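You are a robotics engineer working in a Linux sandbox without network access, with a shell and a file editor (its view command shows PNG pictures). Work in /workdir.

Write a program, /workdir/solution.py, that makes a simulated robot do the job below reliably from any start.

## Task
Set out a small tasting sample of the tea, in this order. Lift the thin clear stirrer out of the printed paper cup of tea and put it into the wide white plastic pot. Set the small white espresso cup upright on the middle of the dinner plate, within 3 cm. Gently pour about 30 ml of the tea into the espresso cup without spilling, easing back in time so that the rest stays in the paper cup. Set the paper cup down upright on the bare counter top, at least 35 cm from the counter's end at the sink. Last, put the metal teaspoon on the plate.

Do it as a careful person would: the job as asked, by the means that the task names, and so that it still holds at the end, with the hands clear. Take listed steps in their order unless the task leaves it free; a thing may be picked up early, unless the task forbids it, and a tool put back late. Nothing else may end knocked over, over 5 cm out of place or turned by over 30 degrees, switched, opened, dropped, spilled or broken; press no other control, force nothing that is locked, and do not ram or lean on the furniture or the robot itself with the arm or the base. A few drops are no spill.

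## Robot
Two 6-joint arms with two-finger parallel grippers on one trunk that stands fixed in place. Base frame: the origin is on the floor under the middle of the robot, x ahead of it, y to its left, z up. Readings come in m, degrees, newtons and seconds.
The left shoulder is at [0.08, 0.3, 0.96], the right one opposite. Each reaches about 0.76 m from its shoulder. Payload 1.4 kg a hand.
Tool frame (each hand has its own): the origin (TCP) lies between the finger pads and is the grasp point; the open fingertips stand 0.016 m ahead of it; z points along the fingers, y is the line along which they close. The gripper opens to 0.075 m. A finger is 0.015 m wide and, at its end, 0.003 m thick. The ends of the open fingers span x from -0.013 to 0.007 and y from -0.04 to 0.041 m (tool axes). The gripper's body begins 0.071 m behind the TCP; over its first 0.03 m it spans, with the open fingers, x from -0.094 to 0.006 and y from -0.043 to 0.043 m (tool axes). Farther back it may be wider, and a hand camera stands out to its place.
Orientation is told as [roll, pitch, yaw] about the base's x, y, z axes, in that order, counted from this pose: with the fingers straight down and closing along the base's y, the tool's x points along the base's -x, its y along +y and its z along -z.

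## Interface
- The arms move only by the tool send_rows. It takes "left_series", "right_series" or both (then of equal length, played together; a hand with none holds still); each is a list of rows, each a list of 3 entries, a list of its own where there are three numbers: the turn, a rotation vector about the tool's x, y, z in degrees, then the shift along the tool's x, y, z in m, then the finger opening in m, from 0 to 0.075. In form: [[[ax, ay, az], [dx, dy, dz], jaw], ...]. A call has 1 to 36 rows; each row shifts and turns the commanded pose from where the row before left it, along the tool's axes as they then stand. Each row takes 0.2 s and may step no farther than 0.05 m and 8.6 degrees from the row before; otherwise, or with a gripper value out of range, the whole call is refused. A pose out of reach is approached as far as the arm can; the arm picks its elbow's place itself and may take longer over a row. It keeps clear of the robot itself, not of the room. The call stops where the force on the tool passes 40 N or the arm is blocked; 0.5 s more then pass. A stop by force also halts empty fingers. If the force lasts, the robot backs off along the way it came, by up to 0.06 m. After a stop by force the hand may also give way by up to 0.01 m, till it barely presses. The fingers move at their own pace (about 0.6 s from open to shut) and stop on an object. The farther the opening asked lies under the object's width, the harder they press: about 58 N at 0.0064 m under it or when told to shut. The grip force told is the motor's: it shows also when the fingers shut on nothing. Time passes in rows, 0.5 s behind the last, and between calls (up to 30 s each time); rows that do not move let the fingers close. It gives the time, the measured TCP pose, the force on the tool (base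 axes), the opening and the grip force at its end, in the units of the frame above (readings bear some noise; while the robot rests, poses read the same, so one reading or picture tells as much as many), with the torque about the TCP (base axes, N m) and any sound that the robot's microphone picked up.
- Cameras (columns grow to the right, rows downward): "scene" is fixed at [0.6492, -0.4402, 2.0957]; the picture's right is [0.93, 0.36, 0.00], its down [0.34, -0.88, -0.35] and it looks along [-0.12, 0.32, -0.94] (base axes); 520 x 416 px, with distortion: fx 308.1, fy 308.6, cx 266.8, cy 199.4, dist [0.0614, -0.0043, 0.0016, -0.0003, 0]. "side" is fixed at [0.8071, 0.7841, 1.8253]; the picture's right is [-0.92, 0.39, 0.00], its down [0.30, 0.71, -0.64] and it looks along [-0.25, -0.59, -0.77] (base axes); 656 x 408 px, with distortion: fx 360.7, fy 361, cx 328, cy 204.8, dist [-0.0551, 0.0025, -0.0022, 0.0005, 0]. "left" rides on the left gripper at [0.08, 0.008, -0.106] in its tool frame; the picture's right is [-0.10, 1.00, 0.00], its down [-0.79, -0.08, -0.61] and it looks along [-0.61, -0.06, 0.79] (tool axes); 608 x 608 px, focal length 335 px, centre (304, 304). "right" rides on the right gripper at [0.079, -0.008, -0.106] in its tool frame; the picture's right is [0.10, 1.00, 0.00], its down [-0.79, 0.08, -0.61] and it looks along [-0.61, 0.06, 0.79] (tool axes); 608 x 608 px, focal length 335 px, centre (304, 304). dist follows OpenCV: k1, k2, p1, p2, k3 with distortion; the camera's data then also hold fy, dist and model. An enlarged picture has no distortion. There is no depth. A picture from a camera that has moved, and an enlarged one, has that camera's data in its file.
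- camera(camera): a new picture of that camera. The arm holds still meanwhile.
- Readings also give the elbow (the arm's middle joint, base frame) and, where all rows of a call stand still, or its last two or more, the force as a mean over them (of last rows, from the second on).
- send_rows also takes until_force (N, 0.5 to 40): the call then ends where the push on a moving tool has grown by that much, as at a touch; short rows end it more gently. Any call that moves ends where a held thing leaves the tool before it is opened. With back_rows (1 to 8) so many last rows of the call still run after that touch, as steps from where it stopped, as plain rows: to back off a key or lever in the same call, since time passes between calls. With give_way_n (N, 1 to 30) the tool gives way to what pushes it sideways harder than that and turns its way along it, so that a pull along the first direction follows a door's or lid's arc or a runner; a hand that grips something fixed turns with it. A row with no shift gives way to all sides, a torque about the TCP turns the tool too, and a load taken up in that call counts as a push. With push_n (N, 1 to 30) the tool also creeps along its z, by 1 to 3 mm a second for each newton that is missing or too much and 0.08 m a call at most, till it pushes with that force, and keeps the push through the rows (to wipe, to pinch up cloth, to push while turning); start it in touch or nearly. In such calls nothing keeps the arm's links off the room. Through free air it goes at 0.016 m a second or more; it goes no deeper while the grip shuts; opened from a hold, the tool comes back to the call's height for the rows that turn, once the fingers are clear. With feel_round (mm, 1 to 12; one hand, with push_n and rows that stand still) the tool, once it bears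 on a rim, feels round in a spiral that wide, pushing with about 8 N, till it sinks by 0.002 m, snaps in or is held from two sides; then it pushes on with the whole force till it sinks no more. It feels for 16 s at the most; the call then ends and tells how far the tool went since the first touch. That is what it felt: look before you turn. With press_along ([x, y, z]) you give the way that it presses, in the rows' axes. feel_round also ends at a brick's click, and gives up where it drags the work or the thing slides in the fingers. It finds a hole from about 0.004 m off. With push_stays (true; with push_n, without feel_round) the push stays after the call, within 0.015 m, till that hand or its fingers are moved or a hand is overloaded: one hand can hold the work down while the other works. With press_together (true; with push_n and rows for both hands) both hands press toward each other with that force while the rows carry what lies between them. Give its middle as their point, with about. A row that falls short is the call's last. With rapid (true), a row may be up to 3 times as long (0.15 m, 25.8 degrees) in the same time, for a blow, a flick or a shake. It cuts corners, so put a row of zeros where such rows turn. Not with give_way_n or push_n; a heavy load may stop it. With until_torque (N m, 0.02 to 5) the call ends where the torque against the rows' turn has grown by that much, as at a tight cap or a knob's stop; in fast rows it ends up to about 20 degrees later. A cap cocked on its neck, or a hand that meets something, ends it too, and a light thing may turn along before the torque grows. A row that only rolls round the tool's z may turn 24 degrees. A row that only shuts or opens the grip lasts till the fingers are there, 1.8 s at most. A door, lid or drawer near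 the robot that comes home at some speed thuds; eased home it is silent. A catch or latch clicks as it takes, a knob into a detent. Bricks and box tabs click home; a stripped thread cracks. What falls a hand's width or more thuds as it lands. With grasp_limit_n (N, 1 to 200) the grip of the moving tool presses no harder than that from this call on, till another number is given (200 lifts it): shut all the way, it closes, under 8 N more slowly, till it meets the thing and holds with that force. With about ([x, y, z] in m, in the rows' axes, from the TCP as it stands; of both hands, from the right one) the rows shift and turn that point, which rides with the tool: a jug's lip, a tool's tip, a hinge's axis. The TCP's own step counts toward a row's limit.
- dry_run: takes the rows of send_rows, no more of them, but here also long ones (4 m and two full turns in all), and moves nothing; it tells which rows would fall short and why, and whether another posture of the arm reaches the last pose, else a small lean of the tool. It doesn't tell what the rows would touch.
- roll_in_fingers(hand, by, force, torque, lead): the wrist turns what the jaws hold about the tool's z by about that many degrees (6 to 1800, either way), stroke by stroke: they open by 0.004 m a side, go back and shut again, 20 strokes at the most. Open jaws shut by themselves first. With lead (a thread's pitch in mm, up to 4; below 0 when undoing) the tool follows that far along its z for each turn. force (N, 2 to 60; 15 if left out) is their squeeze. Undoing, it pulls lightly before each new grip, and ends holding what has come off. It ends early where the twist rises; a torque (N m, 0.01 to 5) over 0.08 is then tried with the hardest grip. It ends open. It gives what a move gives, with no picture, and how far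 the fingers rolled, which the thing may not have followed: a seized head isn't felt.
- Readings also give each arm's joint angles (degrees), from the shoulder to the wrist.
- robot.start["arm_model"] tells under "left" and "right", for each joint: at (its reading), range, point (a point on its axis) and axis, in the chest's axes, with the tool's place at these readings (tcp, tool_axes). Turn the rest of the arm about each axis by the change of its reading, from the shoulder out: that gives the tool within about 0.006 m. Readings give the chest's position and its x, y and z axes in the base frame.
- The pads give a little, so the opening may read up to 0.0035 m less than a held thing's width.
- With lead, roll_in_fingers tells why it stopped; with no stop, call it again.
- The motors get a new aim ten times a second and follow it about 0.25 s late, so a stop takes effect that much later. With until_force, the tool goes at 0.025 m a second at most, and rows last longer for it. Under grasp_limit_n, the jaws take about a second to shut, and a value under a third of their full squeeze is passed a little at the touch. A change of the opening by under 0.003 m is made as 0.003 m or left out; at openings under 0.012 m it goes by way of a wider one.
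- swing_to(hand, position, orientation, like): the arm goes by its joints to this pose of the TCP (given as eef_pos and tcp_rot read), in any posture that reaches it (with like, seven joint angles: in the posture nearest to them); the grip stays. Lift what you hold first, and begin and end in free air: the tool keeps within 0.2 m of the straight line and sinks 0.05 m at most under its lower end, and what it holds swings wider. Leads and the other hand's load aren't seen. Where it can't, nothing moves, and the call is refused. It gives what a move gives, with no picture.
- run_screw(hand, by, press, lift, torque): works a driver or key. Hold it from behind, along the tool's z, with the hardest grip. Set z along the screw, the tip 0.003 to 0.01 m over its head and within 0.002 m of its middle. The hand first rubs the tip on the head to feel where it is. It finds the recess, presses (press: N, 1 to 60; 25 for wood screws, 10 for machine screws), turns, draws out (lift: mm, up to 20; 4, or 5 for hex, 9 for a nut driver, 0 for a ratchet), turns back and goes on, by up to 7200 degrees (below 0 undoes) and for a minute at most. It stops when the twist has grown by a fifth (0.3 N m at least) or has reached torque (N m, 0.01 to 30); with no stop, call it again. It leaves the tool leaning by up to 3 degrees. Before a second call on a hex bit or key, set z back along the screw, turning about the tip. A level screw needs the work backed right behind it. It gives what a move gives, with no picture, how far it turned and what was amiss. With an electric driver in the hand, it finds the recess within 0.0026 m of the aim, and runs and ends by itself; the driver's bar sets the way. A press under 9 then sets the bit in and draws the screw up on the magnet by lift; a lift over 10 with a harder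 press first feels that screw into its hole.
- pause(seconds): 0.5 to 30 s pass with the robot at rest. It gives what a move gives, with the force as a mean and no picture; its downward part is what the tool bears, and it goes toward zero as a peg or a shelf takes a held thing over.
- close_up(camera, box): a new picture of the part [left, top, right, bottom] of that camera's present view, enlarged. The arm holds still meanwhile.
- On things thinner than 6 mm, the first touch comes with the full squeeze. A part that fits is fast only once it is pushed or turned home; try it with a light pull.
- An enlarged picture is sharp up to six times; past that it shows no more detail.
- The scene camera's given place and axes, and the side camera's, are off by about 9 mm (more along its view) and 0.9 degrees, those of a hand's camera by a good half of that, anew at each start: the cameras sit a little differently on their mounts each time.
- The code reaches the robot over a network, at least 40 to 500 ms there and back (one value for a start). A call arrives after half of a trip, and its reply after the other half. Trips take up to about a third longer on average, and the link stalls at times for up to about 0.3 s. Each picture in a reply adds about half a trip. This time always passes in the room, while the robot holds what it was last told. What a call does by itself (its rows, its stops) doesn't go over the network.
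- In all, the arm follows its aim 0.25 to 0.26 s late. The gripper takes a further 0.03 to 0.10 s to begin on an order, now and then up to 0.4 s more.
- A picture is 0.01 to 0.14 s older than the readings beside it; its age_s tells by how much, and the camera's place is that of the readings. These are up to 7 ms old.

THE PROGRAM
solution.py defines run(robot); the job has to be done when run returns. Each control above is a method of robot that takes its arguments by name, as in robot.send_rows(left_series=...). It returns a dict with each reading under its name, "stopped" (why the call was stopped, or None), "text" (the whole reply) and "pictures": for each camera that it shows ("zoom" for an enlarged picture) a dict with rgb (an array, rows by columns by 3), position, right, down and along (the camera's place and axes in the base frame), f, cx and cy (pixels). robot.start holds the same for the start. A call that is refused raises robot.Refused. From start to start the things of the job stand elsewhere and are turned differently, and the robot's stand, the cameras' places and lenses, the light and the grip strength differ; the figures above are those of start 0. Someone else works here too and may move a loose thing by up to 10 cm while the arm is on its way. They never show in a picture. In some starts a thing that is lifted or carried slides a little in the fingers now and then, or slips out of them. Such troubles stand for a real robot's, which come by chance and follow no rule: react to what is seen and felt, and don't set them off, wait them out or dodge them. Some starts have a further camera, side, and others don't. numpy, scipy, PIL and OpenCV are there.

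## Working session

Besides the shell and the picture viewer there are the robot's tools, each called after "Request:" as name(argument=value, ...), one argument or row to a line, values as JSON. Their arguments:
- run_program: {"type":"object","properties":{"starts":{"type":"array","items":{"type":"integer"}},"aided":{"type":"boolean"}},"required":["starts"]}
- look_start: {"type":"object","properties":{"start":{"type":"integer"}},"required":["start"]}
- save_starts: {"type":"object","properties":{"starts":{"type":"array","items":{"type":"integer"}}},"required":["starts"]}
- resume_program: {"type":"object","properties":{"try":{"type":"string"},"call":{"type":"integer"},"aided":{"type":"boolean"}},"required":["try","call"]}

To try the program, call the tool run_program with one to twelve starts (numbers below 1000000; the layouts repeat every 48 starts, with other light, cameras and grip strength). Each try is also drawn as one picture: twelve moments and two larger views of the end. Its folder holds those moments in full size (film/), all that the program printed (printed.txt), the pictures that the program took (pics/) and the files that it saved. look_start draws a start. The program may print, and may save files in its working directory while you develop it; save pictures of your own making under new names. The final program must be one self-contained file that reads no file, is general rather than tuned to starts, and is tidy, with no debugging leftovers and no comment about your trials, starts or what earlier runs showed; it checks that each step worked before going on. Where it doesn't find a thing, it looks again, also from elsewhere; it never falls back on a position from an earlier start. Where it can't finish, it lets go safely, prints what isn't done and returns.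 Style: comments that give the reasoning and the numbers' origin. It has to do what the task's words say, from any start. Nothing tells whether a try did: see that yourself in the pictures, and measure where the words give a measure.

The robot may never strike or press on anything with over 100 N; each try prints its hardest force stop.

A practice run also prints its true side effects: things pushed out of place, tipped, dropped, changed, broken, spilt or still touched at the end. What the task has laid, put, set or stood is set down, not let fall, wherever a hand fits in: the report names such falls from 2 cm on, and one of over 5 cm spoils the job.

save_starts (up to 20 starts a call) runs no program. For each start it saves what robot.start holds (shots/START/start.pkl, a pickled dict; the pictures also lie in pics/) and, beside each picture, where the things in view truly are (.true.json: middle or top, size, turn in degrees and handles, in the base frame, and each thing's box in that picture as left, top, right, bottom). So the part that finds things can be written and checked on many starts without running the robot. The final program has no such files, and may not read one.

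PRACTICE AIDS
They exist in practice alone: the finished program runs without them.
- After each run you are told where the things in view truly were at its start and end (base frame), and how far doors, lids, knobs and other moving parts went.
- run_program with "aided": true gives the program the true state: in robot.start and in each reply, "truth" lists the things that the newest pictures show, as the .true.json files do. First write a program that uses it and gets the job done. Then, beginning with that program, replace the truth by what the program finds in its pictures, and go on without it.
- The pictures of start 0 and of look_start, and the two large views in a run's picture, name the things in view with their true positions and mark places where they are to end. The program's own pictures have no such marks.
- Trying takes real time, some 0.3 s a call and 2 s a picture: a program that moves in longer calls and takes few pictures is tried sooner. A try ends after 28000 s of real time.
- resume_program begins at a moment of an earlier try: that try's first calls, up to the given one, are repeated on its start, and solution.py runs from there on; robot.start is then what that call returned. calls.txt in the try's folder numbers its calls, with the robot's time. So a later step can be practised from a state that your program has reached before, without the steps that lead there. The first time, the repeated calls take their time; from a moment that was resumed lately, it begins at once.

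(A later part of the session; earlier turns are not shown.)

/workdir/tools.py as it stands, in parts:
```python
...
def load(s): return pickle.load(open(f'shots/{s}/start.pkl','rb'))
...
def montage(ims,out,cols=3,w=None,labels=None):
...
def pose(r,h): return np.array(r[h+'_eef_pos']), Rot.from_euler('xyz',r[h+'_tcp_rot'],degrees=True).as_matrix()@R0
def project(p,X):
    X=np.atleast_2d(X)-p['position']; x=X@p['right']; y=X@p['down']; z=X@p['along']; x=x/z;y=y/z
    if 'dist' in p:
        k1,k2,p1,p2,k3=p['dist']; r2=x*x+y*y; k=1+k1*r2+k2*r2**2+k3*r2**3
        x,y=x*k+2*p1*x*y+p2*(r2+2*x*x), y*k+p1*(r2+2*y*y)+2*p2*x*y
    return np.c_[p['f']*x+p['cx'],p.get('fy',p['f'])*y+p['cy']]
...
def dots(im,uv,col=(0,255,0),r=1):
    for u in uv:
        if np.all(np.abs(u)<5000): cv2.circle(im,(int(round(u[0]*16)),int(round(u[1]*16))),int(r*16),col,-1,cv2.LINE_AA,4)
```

Request:
run_program(
  starts=[1,49],
)

```text
start 1: the program ran to its end; ended at 90 s after 60 calls; force stops 0; side effects: none; picture: runs/006_start1/film.png
truly, at the start (base frame, m): drink stirrer middle [0.559, -0.505, 0.907], turned -92.0 degrees; deli pot middle [0.702, -0.611, 0.881], turned 152.0 degrees; espresso cup middle [0.454, -0.311, 0.878], turned -116.0 degrees; dinner plate middle [0.678, -0.253, 0.862], turned -90.0 degrees; paper cup middle [0.55, -0.498, 0.894], turned -90.0 degrees; cooled counter top top [0.71, 0.55, 0.85], turned -90.0 degrees; teaspoon middle [0.391, -0.509, 0.857], turned 152.0 degrees; ham pack middle [0.43, 0.15, 0.855], turned -90.0 degrees; cooled counter defrost button middle [0.322, -0.541, 0.678], slid to -0.0 (shut 0.0, open 0.004); cooled counter standby button middle [0.322, -0.541, 0.663], slid to -0.0 (shut 0.0, open 0.004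); mince portion middle [0.66, 0.27, 0.889], turned 56.0 degrees; mince portion middle [0.66, 0.37, 0.889], turned 67.0 degrees; mince portion middle [0.66, 0.47, 0.889], turned -174.0 degrees; prep board middle [0.71, 0.37, 0.859], turned -88.0 degrees; mince portion middle [0.76, 0.37, 0.889], turned -101.0 degrees; mince portion middle [0.76, 0.47, 0.889], turned 175.0 degrees
truly, at the end (base frame, m): drink stirrer middle [0.559, -0.505, 0.907], turned -92.0 degrees; deli pot middle [0.702, -0.611, 0.881], turned 152.0 degrees; espresso cup middle [0.454, -0.311, 0.878], turned -116.0 degrees; dinner plate middle [0.678, -0.253, 0.862], turned -90.0 degrees; paper cup middle [0.55, -0.498, 0.894], turned -90.0 degrees; cooled counter top top [0.71, 0.55, 0.85], turned -90.0 degrees; teaspoon middle [0.391, -0.509, 0.857], turned 152.0 degrees; ham pack middle [0.43, 0.15, 0.855], turned -90.0 degrees; mince portion middle [0.66, 0.27, 0.889], turned 56.0 degrees; mince portion middle [0.66, 0.37, 0.889], turned 67.0 degrees; burger press ram middle [0.79, 0.01, 1.058], slid to -0.0 (shut 0.0, open 0.097); mince portion middle [0.66, 0.47, 0.889], turned -174.0 degrees; prep board middle [0.71, 0.37, 0.859], turned -88.0 degrees; mince portion middle [0.76, 0.37, 0.889], turned -101.0 degrees
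truly, parts that move: cooled counter defrost button slides from 0 (shut) to 4 (open) mm: -0 at the start, -0 to -0 on the way, -0 at the end; cooled counter standby button slides from 0 (shut) to 4 (open) mm: -0 at the start, -0 to -0 on the way, -0 at the end; burger press ram slides from 0 (shut) to 97 (open) mm: -0 at the start, -0 to -0 on the way, -0 at the end; burger press lever turns from 0 (shut) to 92 (open) degrees: -0 at the start, -0 to -0 on the way, -0 at the end
as far along as the tool got ["right joints allow a turn about the tool's z of: [110.0, -120.0]", "stopped in row 2 (right hand): the force on the tool changed by as much as was asked; the commanded pose now lies on the row's line, as far along as the tool got"]
150.9 t= 80.4 go right at [ 0.5176 -0.1731  0.9415] err [-2.4 -3.1 -8.5] [-0.8  1.2 -0.3] F [-0.7, 0.0, -3.5] w 0.0749 0.1  ["right joints allow a turn about the tool's z of: [110.0, -120.0]"]
156.4 t= 83.2 go right at [ 0.5199 -0.1652  0.9299] err [-0.1  4.8  9.9] [-0.3 -0.8  0.4] F [-8.0, -3.8, -2.9] w 0.0749 0.2  ["right joints allow a turn about the tool's z of: [100.0, -140.0]"]
159.3 t= 85.0 go right at [ 0.5213 -0.1697  0.8949] err [1.3 0.3 4.9] [ 0.2 -0.3 -0.1] F [0.0, 0.6, 1.7] w 0.0205 0.1  ["right joints allow a turn about the tool's z of: [100.0, -140.0]"]
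163.2 t= 87.4 tiptouch right at [ 0.5204 -0.1697  0.869 ] err [ 0.4  0.3 24. ] [ 0.3 -0.3 -0.1] F [-1.6, 0.1, 0.4] w 0.0205 0.1 stopped in row 2 (right hand): the force on the tool changed by as much as was asked; the commanded pose now lies on the row's line, as far along as the tool got ["right joints allow a turn about the tool's z of: [100.0, -140.0]", "stopped in row 2 (right hand): the force on the tool changed by as much as was asked; the commanded pose now lies on the row's line, as far along as the tool got"]
time_s: 87.4
left_eef_pos: [0.4029, 0.2964, 1.1002]
left_tcp_rot: [-1.0, -45.5, 0.5]
left_contact_force: [-0.2, -0.1, 0.3]
left_ft_torque: [0.04, -0.01, 0.01]
left_gripper_width: 0.0746
left_gripper_force: 0.0
left_joint angles: [0.4, -12.3, 0.0, 97.0, 49.8, 89.7, 0.6]
left_elbow: [0.0241, 0.2999, 1.2181]
right_eef_pos: [0.5204, -0.1697, 0.869]
right_tcp_rot: [0.4, -30.3, -0.3]
right_contact_force: [-1.6, 0.1, 0.4]
right_ft_torque: [-0.01, -0.09, -0.03]
right_gripper_width: 0.0205
right_gripper_force: 0.1
right_joint angles: [17.3, 32.1, 0.0, 91.2, 27.5, 98.4, 15.3]
right_elbow: [0.2129, -0.2519, 1.1839]
right joints allow a turn about the tool's z of: [100.0, -140.0]
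chest position: [0.0001, 0.0, 0.9599]
chest axes: [[1.0, 0.0, 0.0], [0.0, 1.0, 0.0], [0.0, 0.0, 1.0]]
stopped in row 2 (right hand): the force on the tool changed by as much as was asked; the commanded pose now lies on the row's line, as far along as the tool got
168.5 t= 89.5 go right at [ 0.5203 -0.1713  0.9386] err [  0.3  -1.3 -11.4] [-0.3  1.4 -0.1] F [-3.7, -0.5, -3.0] w 0.0205 0.1  ["right joints allow a turn about the tool's z of: [100.0, -130.0]"]

start 49: the program ran to its end; ended at 70 s after 60 calls; force stops 0; side effects: none; picture: runs/006_start49/film.png
truly, at the start (base frame, m): deli pot middle [0.702, -0.611, 0.881], turned 152.0 degrees; espresso cup middle [0.454, -0.311, 0.878], turned -116.0 degrees; dinner plate middle [0.678, -0.253, 0.862], turned -90.0 degrees; paper cup middle [0.55, -0.498, 0.894], turned -90.0 degrees; cooled counter top top [0.71, 0.55, 0.85], turned -90.0 degrees; teaspoon middle [0.391, -0.509, 0.857], turned 152.0 degrees; ham pack middle [0.43, 0.15, 0.855], turned -90.0 degrees; cooled counter defrost button middle [0.322, -0.541, 0.678], slid to -0.0 (shut 0.0, open 0.004); cooled counter standby button middle [0.322, -0.541, 0.663], slid to -0.0 (shut 0.0, open 0.004); mince portion middle [0.66, 0.27, 0.889], turned 56.0 degrees; mince portion middle [0.66, 0.37, 0.889], turned 67.0 degrees; mince portion middle [0.66, 0.47, 0.889], turned -174.0 degrees; prep board middle [0.71, 0.37, 0.859], turned -88.0 degrees; mince portion middle [0.76, 0.37, 0.889], turned -101.0 degrees; mince portion middle [0.76, 0.47, 0.889], turned 175.0 degrees
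truly, at the end (base frame, m): deli pot middle [0.702, -0.611, 0.881], turned 152.0 degrees; espresso cup middle [0.454, -0.311, 0.878], turned -116.0 degrees; dinner plate middle [0.678, -0.253, 0.862], turned -90.0 degrees; paper cup middle [0.55, -0.498, 0.894], turned -90.0 degrees; cooled counter top top [0.71, 0.55, 0.85], turned -90.0 degrees; teaspoon middle [0.391, -0.509, 0.857], turned 152.0 degrees; ham pack middle [0.43, 0.15, 0.855], turned -90.0 degrees; mince portion middle [0.66, 0.27, 0.889], turned 56.0 degrees; mince portion middle [0.66, 0.37, 0.889], turned 67.0 degrees; burger press ram middle [0.79, 0.01, 1.058], slid to -0.0 (shut 0.0, open 0.097); mince portion middle [0.66, 0.47, 0.889], turned -174.0 degrees; prep board middle [0.71, 0.37, 0.859], turned -88.0 degrees; mince portion middle [0.76, 0.37, 0.889], turned -101.0 degrees
truly, parts that move: cooled counter defrost button slides from 0 (shut) to 4 (open) mm: -0 at the start, -0 to -0 on the way, -0 at the end; cooled counter standby button slides from 0 (shut) to 4 (open) mm: -0 at the start, -0 to -0 on the way, -0 at the end; burger press ram slides from 0 (shut) to 97 (open) mm: -0 at the start, -0 to -0 on the way, -0 at the end; burger press lever turns from 0 (shut) to 92 (open) degrees: -0 at the start, -0 to -0 on the way, -0 at the end
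e row's line, as far along as the tool got ["right joints allow a turn about the tool's z of: [110.0, -120.0]", "stopped in row 2 (right hand): the force on the tool changed by as much as was asked; the commanded pose now lies on the row's line, as far along as the tool got"]
124.3 t= 64.5 go right at [ 0.5174 -0.1705  0.9415] err [-2.6 -0.5 -8.5] [-0.5  1.2 -0. ] F [0.0, -0.2, -5.5] w 0.075 0.2  ["right joints allow a turn about the tool's z of: [110.0, -120.0]"]
129.0 t= 67.1 go right at [ 0.5208 -0.1714  0.93  ] err [ 0.8 -1.4 10. ] [-0.1 -1.3  0.3] F [-5.8, -1.9, -1.8] w 0.075 0.0  ["right joints allow a turn about the tool's z of: [100.0, -130.0]"]
130.7 t= 68.1 go right at [ 0.5219 -0.1698  0.8936] err [1.9 0.2 3.6] [ 0.2 -0.   0. ] F [0.7, -0.2, 2.2] w 0.02 0.0  ["right joints allow a turn about the tool's z of: [100.0, -140.0]"]
132.4 t= 69.0 tiptouch right at [ 0.5199 -0.1696  0.8921] err [-0.1  0.4 47.1] [-0.1  0.5  0.1] F [-1.3, -1.3, -0.5] w 0.02 0.2 stopped in row 1 (right hand): the force on the tool changed by as much as was asked; the commanded pose now lies on the row's line, as far along as the tool got ["right joints allow a turn about the tool's z of: [100.0, -140.0]", "stopped in row 1 (right hand): the force on the tool changed by as much as was asked; the commanded pose now lies on the row's line, as far along as the tool got"]
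time_s: 69.0
left_eef_pos: [0.4023, 0.2962, 1.0998]
left_tcp_rot: [-0.5, -45.6, 0.2]
left_contact_force: [1.1, -0.1, 0.1]
left_ft_torque: [0.01, 0.01, -0.01]
left_gripper_width: 0.0746
left_gripper_force: 0.0
left_joint angles: [0.6, -12.6, 0.0, 97.4, 49.5, 90.1, 0.6]
left_elbow: [0.0229, 0.3001, 1.218]
right_eef_pos: [0.5199, -0.1696, 0.8921]
right_tcp_rot: [-0.1, -29.5, 0.1]
right_contact_force: [-1.3, -1.3, -0.5]
right_ft_torque: [-0.01, 0.0, 0.03]
right_gripper_width: 0.02
right_gripper_force: 0.2
right_joint angles: [17.4, 31.2, 0.0, 86.8, 33.7, 98.5, 15.2]
right_elbow: [0.2101, -0.2529, 1.186]
right joints allow a turn about the tool's z of: [100.0, -140.0]
chest position: [0.0, -0.0001, 0.9601]
chest axes: [[1.0, 0.0, 0.0], [0.0, 1.0, 0.0], [0.0, 0.0, 1.0]]
stopped in row 1 (right hand): the force on the tool changed by as much as was asked; the commanded pose now lies on the row's line, as far along as the tool got
135.8 t= 70.3 go right at [ 0.519  -0.1715  0.9428] err [-1.  -1.5 -7.2] [-0.2  1.3 -0.2] F [2.0, 1.5, -3.2] w 0.02 0.0  ["right joints allow a turn about the tool's z of: [100.0, -140.0]"]
```

```bash
cd /workdir; for s in 1 49; do grep ' t=' runs/006_start$s/printed.txt | sed 's/\["right joints.*//; s/\["left joints.*//' | cut -c1-190; done; python3 -c "
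from tools import *
L=pickle.load(open('runs/006_start49/log.pkl','rb'))
L=pickle.load(open('runs/006_start1/log.pkl','rb'))
ims=[]
for tag,r,last in L:
    if tag=='shape':
        p=r['pictures']['zoom']; im=np.clip(255*(p['rgb'][:,:,::-1]/255.)**.6,0,255).astype(np.uint8).copy()
        P,R=pose(last,'left')
        G=np.array([[x,y,z] for x in np.arange(-.12,.11,.02) for y in [0] for z in np.arange(-.24,.03,.02)]) if abs(R[2,1])>.7 else np.array([[x,y,z] for x in [0] for y in np.arange(-.08,.081,.02) for z in np.arange(-.24,.03,.02)])
        dots(im,project(p,P+G@R.T)); dots(im,project(p,P+np.array([[0,0,0],[.08,.008,-.106],[-.044,0,-.1663]])@R.T),(0,0,255),2)
        ims.append(im)
montage(ims,'/tmp/c.png',3,620)
"
```

```text
  8.9 t=  3.8 go left at [0.3992 0.2984 0.9741] err [-0.8 -1.6 -5.9] [-0.3  0.8 -0.3] F [1.4, 0.5, -2.3] w 0.0749 0.0  
 15.0 t=  8.3 go left at [0.5462 0.2031 1.2593] err [-3.8  3.1  9.3] [ 0.  -0.5  0.4] F [1.7, 1.0, 2.2] w 0.0749 0.1  
 23.6 t= 13.6 go left at [0.5516 0.1982 1.25  ] err [ 1.6 -1.8  0. ] [-0.  -0.2 -0.1] F [2.5, -0.4, 1.9] w 0.0749 0.1  
 27.8 t= 15.9 grip left at [0.5515 0.1981 1.2491] err [-0.1 -0.1 -0.9] [ 0.1 -0.  -0. ] F [1.1, 1.4, 0.7] w 0.0 31.9  
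 32.2 t= 18.0 grip left at [0.5515 0.198  1.2491] err [ 0.  -0.1  0. ] [0. 0. 0.] F [0.6, 1.7, 0.7] w 0.03 0.1  
 34.9 t= 19.6 grip left at [0.5514 0.198  1.2491] err [-0.1  0.   0. ] [0. 0. 0.] F [-0.4, 0.4, 0.8] w 0.0746 0.1  
 44.5 t= 25.6 go left at [0.5007 0.2004 1.396 ] err [ 0.7  0.4 -4. ] [3.9 2.  2.1] F [-7.6, 2.3, -2.4] w 0.0746 0.1  
 54.4 t= 32.0 go left at [0.4021 0.2962 1.0995] err [ 2.1 -3.8 -0.5] [-0.7 -0.4 -0.1] F [-4.7, 0.4, -5.6] w 0.0746 0.0  
 59.1 t= 35.2 go right at [ 0.2486 -0.5806  1.0139] err [-1.4 -0.6 -6.1] [0.8 0.3 0. ] F [-1.4, 2.8, -2.8] w 0.0749 0.1  
 63.3 t= 38.1 go right at [ 0.4194 -0.4189  1.1259] err [-0.6  1.1  5.9] [-0.4 -0.7 -0.3] F [-6.1, 1.7, -5.6] w 0.0749 0.2  
 68.0 t= 40.0 go right at [ 0.4496 -0.3608  1.0801] err [-0.4 -0.8  0.1] [-0.2  0.1 -0.3] F [-2.8, -0.9, -1.8] w 0.0749 0.0  
 71.9 t= 42.0 go right at [ 0.5001 -0.298   1.0466] err [ 0.1  2.  -3.4] [-0.   0.7  0.7] F [1.5, -0.8, 3.2] w 0.0749 0.1  
 76.5 t= 44.3 go right at [ 0.5987 -0.2991  1.0281] err [-1.3  0.9  8.1] [-0.1 -0.9 -0.1] F [4.4, -0.8, 2.3] w 0.0749 0.0  
 81.6 t= 46.5 go right at [ 0.5519 -0.3978  1.0966] err [ 1.9  2.2 -3.4] [-0.1  0.1  0.6] F [-7.8, 2.0, -5.2] w 0.0749 0.1  
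 88.5 t= 50.5 go right at [ 0.6012 -0.3055  1.0649] err [ 1.2 -5.5  4.9] [-0.4 -0.6 -1. ] F [0.2, -0.3, 3.3] w 0.0749 0.2  
 99.0 t= 57.0 go right at [ 0.6    -0.2991  1.0591] err [ 0.   0.9 -0.9] [1.2 0.3 0.1] F [0.7, -0.7, 1.9] w 0.0749 0.0  
105.7 t= 60.9 go right at [ 0.5036 -0.2992  1.0433] err [ 3.6  0.8 -6.7] [-0.9  0.5  0.4] F [7.4, -0.6, 3.4] w 0.0749 0.0  
109.3 t= 63.4 go right at [ 0.3885 -0.3603  1.0016] err [-1.5 -0.3  1.6] [ 0.4  0.1 -0.2] F [-1.3, 2.0, -3.1] w 0.0749 0.0  
115.7 t= 65.8 go right at [ 0.3888 -0.3595  0.9211] err [-1.2  0.5  1.1] [-0.1  0.4 -0. ] F [3.6, -1.2, 1.9] w 0.0749 0.1  
121.1 t= 67.9 go right at [ 0.3895 -0.3599  0.8835] err [-0.5  0.1  3.5] [-0.3 -0.6  0. ] F [0.5, 1.1, 2.2] w 0.0749 0.1  
127.6 t= 70.4 go right at [ 0.3889 -0.3604  0.9589] err [ -1.1  -0.4 -11.1] [ 0.4  1.  -0.2] F [-0.3, 0.9, -2.7] w 0.0749 0.0  
131.9 t= 72.9 go right at [ 0.4962 -0.171   1.0059] err [-3.8 -1.   5.9] [-0.2 -0.   0.6] F [-4.9, -2.7, -1.9] w 0.0749 0.0  
134.9 t= 74.7 go right at [ 0.5252 -0.1688  0.9583] err [5.2 1.2 8.3] [ 1.  -1.1 -0.2] F [0.4, 0.3, 4.0] w 0.0749 0.1  
144.7 t= 78.3 camtouch right at [ 0.5228 -0.1693  0.9203] err [ 2.8  0.7 30.3] [ 0.5 -0.9 -0.2] F [-0.3, 0.6, 0.8] w 0.0749 0.0 stopped in row 2 (right hand): the force on the tool changed b
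150.9 t= 80.4 go right at [ 0.5176 -0.1731  0.9415] err [-2.4 -3.1 -8.5] [-0.8  1.2 -0.3] F [-0.7, 0.0, -3.5] w 0.0749 0.1  
156.4 t= 83.2 go right at [ 0.5199 -0.1652  0.9299] err [-0.1  4.8  9.9] [-0.3 -0.8  0.4] F [-8.0, -3.8, -2.9] w 0.0749 0.2  
159.3 t= 85.0 go right at [ 0.5213 -0.1697  0.8949] err [1.3 0.3 4.9] [ 0.2 -0.3 -0.1] F [0.0, 0.6, 1.7] w 0.0205 0.1  
163.2 t= 87.4 tiptouch right at [ 0.5204 -0.1697  0.869 ] err [ 0.4  0.3 24. ] [ 0.3 -0.3 -0.1] F [-1.6, 0.1, 0.4] w 0.0205 0.1 stopped in row 2 (right hand): the force on the tool changed b
168.5 t= 89.5 go right at [ 0.5203 -0.1713  0.9386] err [  0.3  -1.3 -11.4] [-0.3  1.4 -0.1] F [-3.7, -0.5, -3.0] w 0.0205 0.1  
  6.0 t=  1.9 go left at [0.4008 0.3    0.9746] err [ 0.8  0.  -5.4] [-0.1  1.  -0.2] F [-0.7, 0.2, -2.2] w 0.075 0.2  
 11.8 t=  6.1 go left at [0.5425 0.2009 1.2591] err [-7.5  0.9  9.1] [-0.4 -0.7  0.4] F [-2.9, 1.1, -0.7] w 0.075 0.2  
 19.9 t= 10.7 go left at [0.5519 0.2015 1.2508] err [1.9 1.5 0.8] [-0.1 -0.3 -0.3] F [0.6, 0.9, 1.0] w 0.075 0.1  
 22.8 t= 12.1 grip left at [0.5518 0.2013 1.2509] err [-0.1 -0.2  0.1] [ 0.2 -0.   0. ] F [0.1, 0.2, 0.9] w 0.0 40.9  
 26.5 t= 13.2 grip left at [0.5519 0.2013 1.2509] err [0.1 0.  0. ] [0. 0. 0.] F [1.0, 0.0, 1.2] w 0.0301 0.0  
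 29.5 t= 14.6 grip left at [0.5519 0.2013 1.2508] err [ 0.   0.  -0.1] [0. 0. 0.] F [0.1, 0.1, 1.5] w 0.0746 0.1  
 37.0 t= 20.1 go left at [0.5026 0.1984 1.3953] err [ 2.6 -1.6 -4.7] [3.3 2.1 2. ] F [1.2, 2.2, -1.4] w 0.0746 0.0  
 46.0 t= 25.8 go left at [0.4014 0.2958 1.099 ] err [ 1.4 -4.2 -1. ] [-0.4 -0.6 -0.3] F [-4.7, -2.1, -5.1] w 0.0746 0.0  
 51.3 t= 29.0 go right at [ 0.2494 -0.5795  1.0143] err [-0.6  0.5 -5.7] [0.7 0.4 0. ] F [0.0, -3.5, -0.1] w 0.075 0.1  
 54.5 t= 31.6 go right at [ 0.4191 -0.4203  1.1263] err [-0.9 -0.3  6.3] [-0.6 -0.9 -0.2] F [1.2, -0.5, 0.8] w 0.075 0.0  
 58.2 t= 33.1 go right at [ 0.4494 -0.3599  1.0809] err [-0.6  0.1  0.9] [-0.1  0.1 -0.4] F [2.7, -1.4, 4.4] w 0.075 0.1  
 61.7 t= 34.5 go right at [ 0.5005 -0.2989  1.047 ] err [ 0.5  1.1 -3. ] [0.1 0.6 0.7] F [2.7, -0.1, 2.5] w 0.075 0.1  
 65.0 t= 36.0 go right at [ 0.5988 -0.3002  1.0275] err [-1.2 -0.2  7.5] [-0.2 -0.6  0.1] F [-4.8, -0.3, 0.2] w 0.075 0.0  
 68.7 t= 37.7 go right at [ 0.5502 -0.397   1.0959] err [ 0.2  3.  -4.1] [ 0.1 -0.   0.4] F [-9.5, 1.8, -6.7] w 0.075 0.1  
 75.7 t= 41.2 go right at [ 0.6014 -0.3046  1.0634] err [ 1.4 -4.6  3.4] [-0.6 -0.5 -0.8] F [4.1, -1.5, 3.0] w 0.075 0.1  
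 85.6 t= 47.0 go right at [ 0.5997 -0.2995  1.0599] err [-0.3  0.5 -0.1] [ 1.  -0.   0.2] F [1.4, -0.1, 2.3] w 0.075 0.1  
 91.2 t= 50.3 go right at [ 0.5036 -0.298   1.0433] err [ 3.6  2.  -6.7] [-0.9  0.8  0.3] F [4.3, 0.3, 2.5] w 0.075 0.1  
 94.3 t= 52.5 go right at [ 0.3902 -0.3614  1.0011] err [ 0.2 -1.4  1.1] [ 0.2  0.1 -0.8] F [5.9, -0.8, 2.6] w 0.075 0.1  
 99.6 t= 54.1 go right at [ 0.3871 -0.3602  0.9199] err [-2.9 -0.2 -0.1] [-0.   0.2  0.4] F [5.0, -1.0, 2.1] w 0.075 0.1  
103.3 t= 55.3 go right at [ 0.3907 -0.3605  0.8842] err [ 0.7 -0.5  4.2] [-0.3 -0.7  0.4] F [0.2, -0.3, 2.4] w 0.075 0.1  
107.8 t= 56.8 go right at [ 0.388  -0.3591  0.9603] err [-2.   0.9 -9.7] [ 0.6  1.1 -0.2] F [-0.3, 0.7, -2.7] w 0.075 0.0  
111.8 t= 59.2 go right at [ 0.4998 -0.1706  1.0052] err [-0.2 -0.6  5.2] [-0.5 -0.3  0.2] F [-2.5, -1.7, -0.2] w 0.075 0.1  
114.8 t= 60.6 go right at [ 0.5224 -0.1675  0.9585] err [2.4 2.5 8.5] [ 1.  -0.4 -0. ] F [0.8, -0.8, 3.0] w 0.075 0.0  
120.8 t= 63.4 camtouch right at [ 0.5216 -0.1685  0.92  ] err [ 1.6  1.5 30. ] [ 0.3 -0.7 -0.3] F [-0.2, 0.2, -0.7] w 0.075 0.1 stopped in row 2 (right hand): the force on the tool changed b
124.3 t= 64.5 go right at [ 0.5174 -0.1705  0.9415] err [-2.6 -0.5 -8.5] [-0.5  1.2 -0. ] F [0.0, -0.2, -5.5] w 0.075 0.2  
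129.0 t= 67.1 go right at [ 0.5208 -0.1714  0.93  ] err [ 0.8 -1.4 10. ] [-0.1 -1.3  0.3] F [-5.8, -1.9, -1.8] w 0.075 0.0  
130.7 t= 68.1 go right at [ 0.5219 -0.1698  0.8936] err [1.9 0.2 3.6] [ 0.2 -0.   0. ] F [0.7, -0.2, 2.2] w 0.02 0.0  
132.4 t= 69.0 tiptouch right at [ 0.5199 -0.1696  0.8921] err [-0.1  0.4 47.1] [-0.1  0.5  0.1] F [-1.3, -1.3, -0.5] w 0.02 0.2 stopped in row 1 (right hand): the force on the tool changed b
135.8 t= 70.3 go right at [ 0.519  -0.1715  0.9428] err [-1.  -1.5 -7.2] [-0.2  1.3 -0.2] F [2.0, 1.5, -3.2] w 0.02 0.0  
```

View /tmp/c.png

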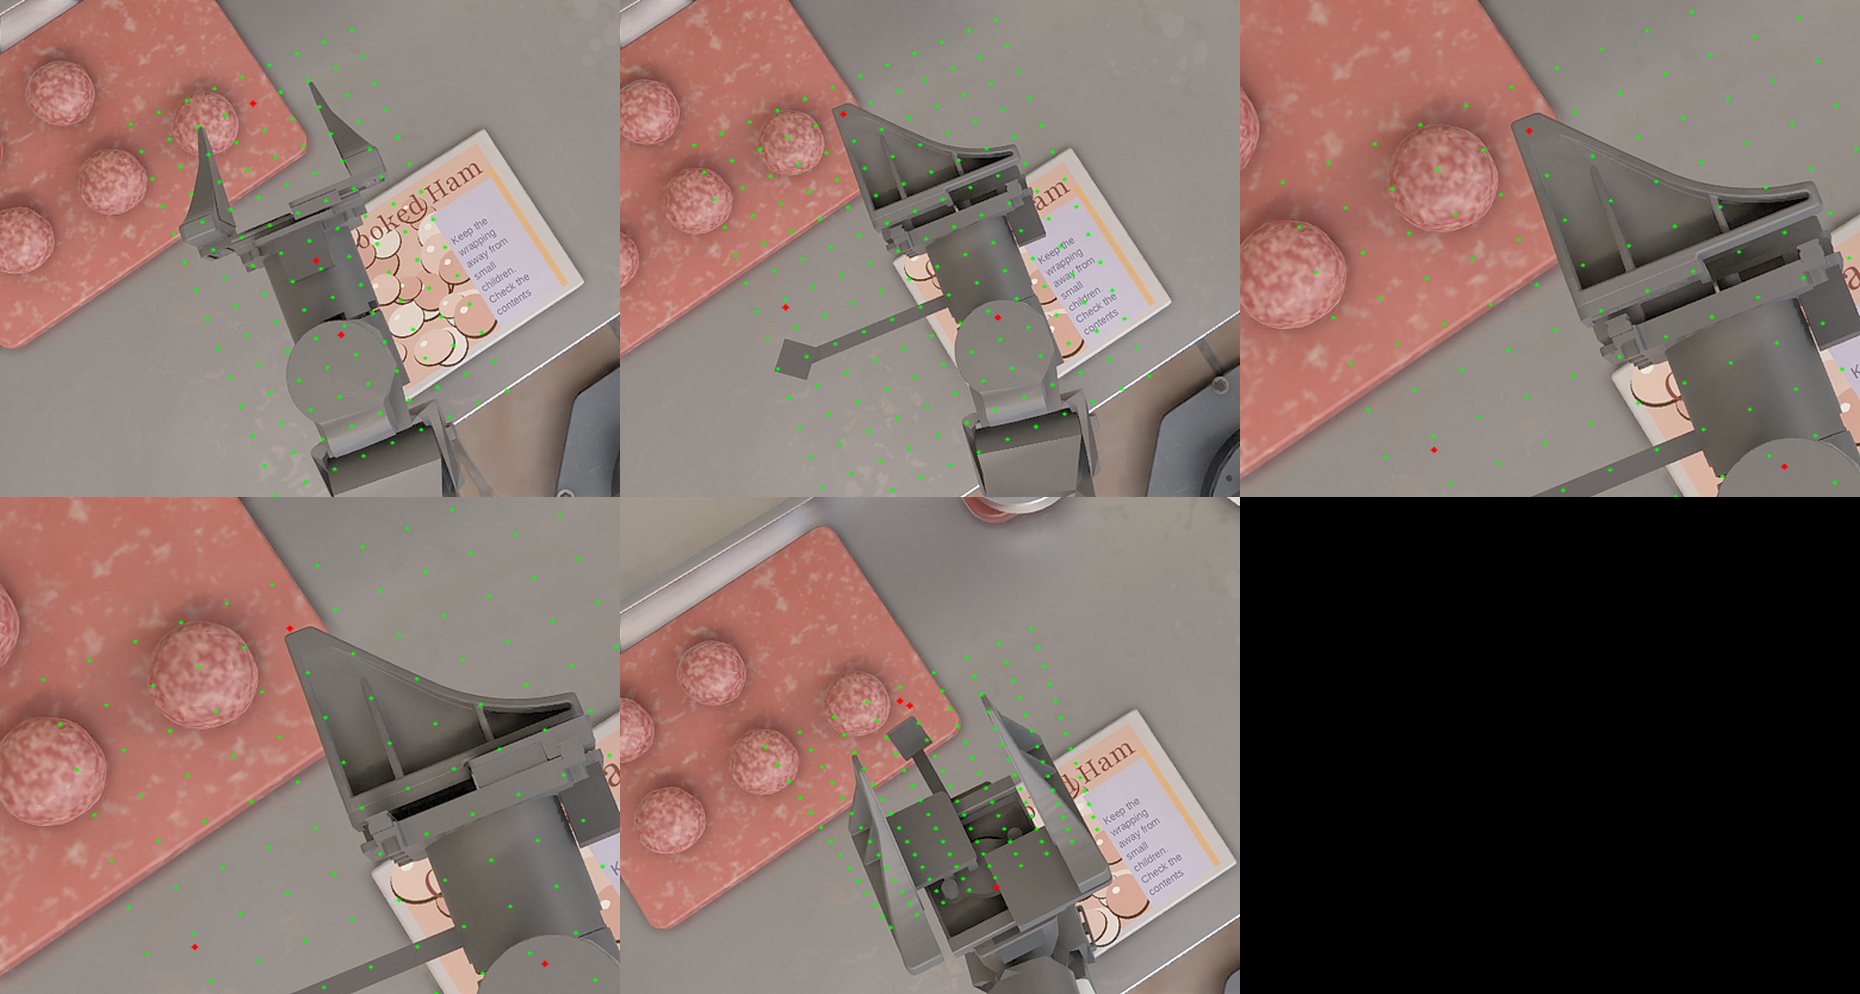

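```bash
cd /workdir; python3 -c "
from tools import *
L=pickle.load(open('runs/006_start49/log.pkl','rb'))
ims=[];lab=[]
for k,(tag,r,last) in enumerate(L):
    if k and 'pictures' in r and r['pictures'] and tag!='shape':
        p=list(r['pictures'].values())[0]; ims.append(p['rgb'][:,:,::-1]); lab.append(k)
print(lab)
montage(ims[:15],'/tmp/a.png',5,400,lab[:15])
montage(ims[15:],'/tmp/c.png',3,608,lab[15:])
"
```

```text
[1, 2, 3, 4, 5, 14, 16, 18, 24, 26, 28, 30, 32, 34, 36, 39, 40, 42, 43, 45, 46, 50, 51, 53, 54, 59]
```

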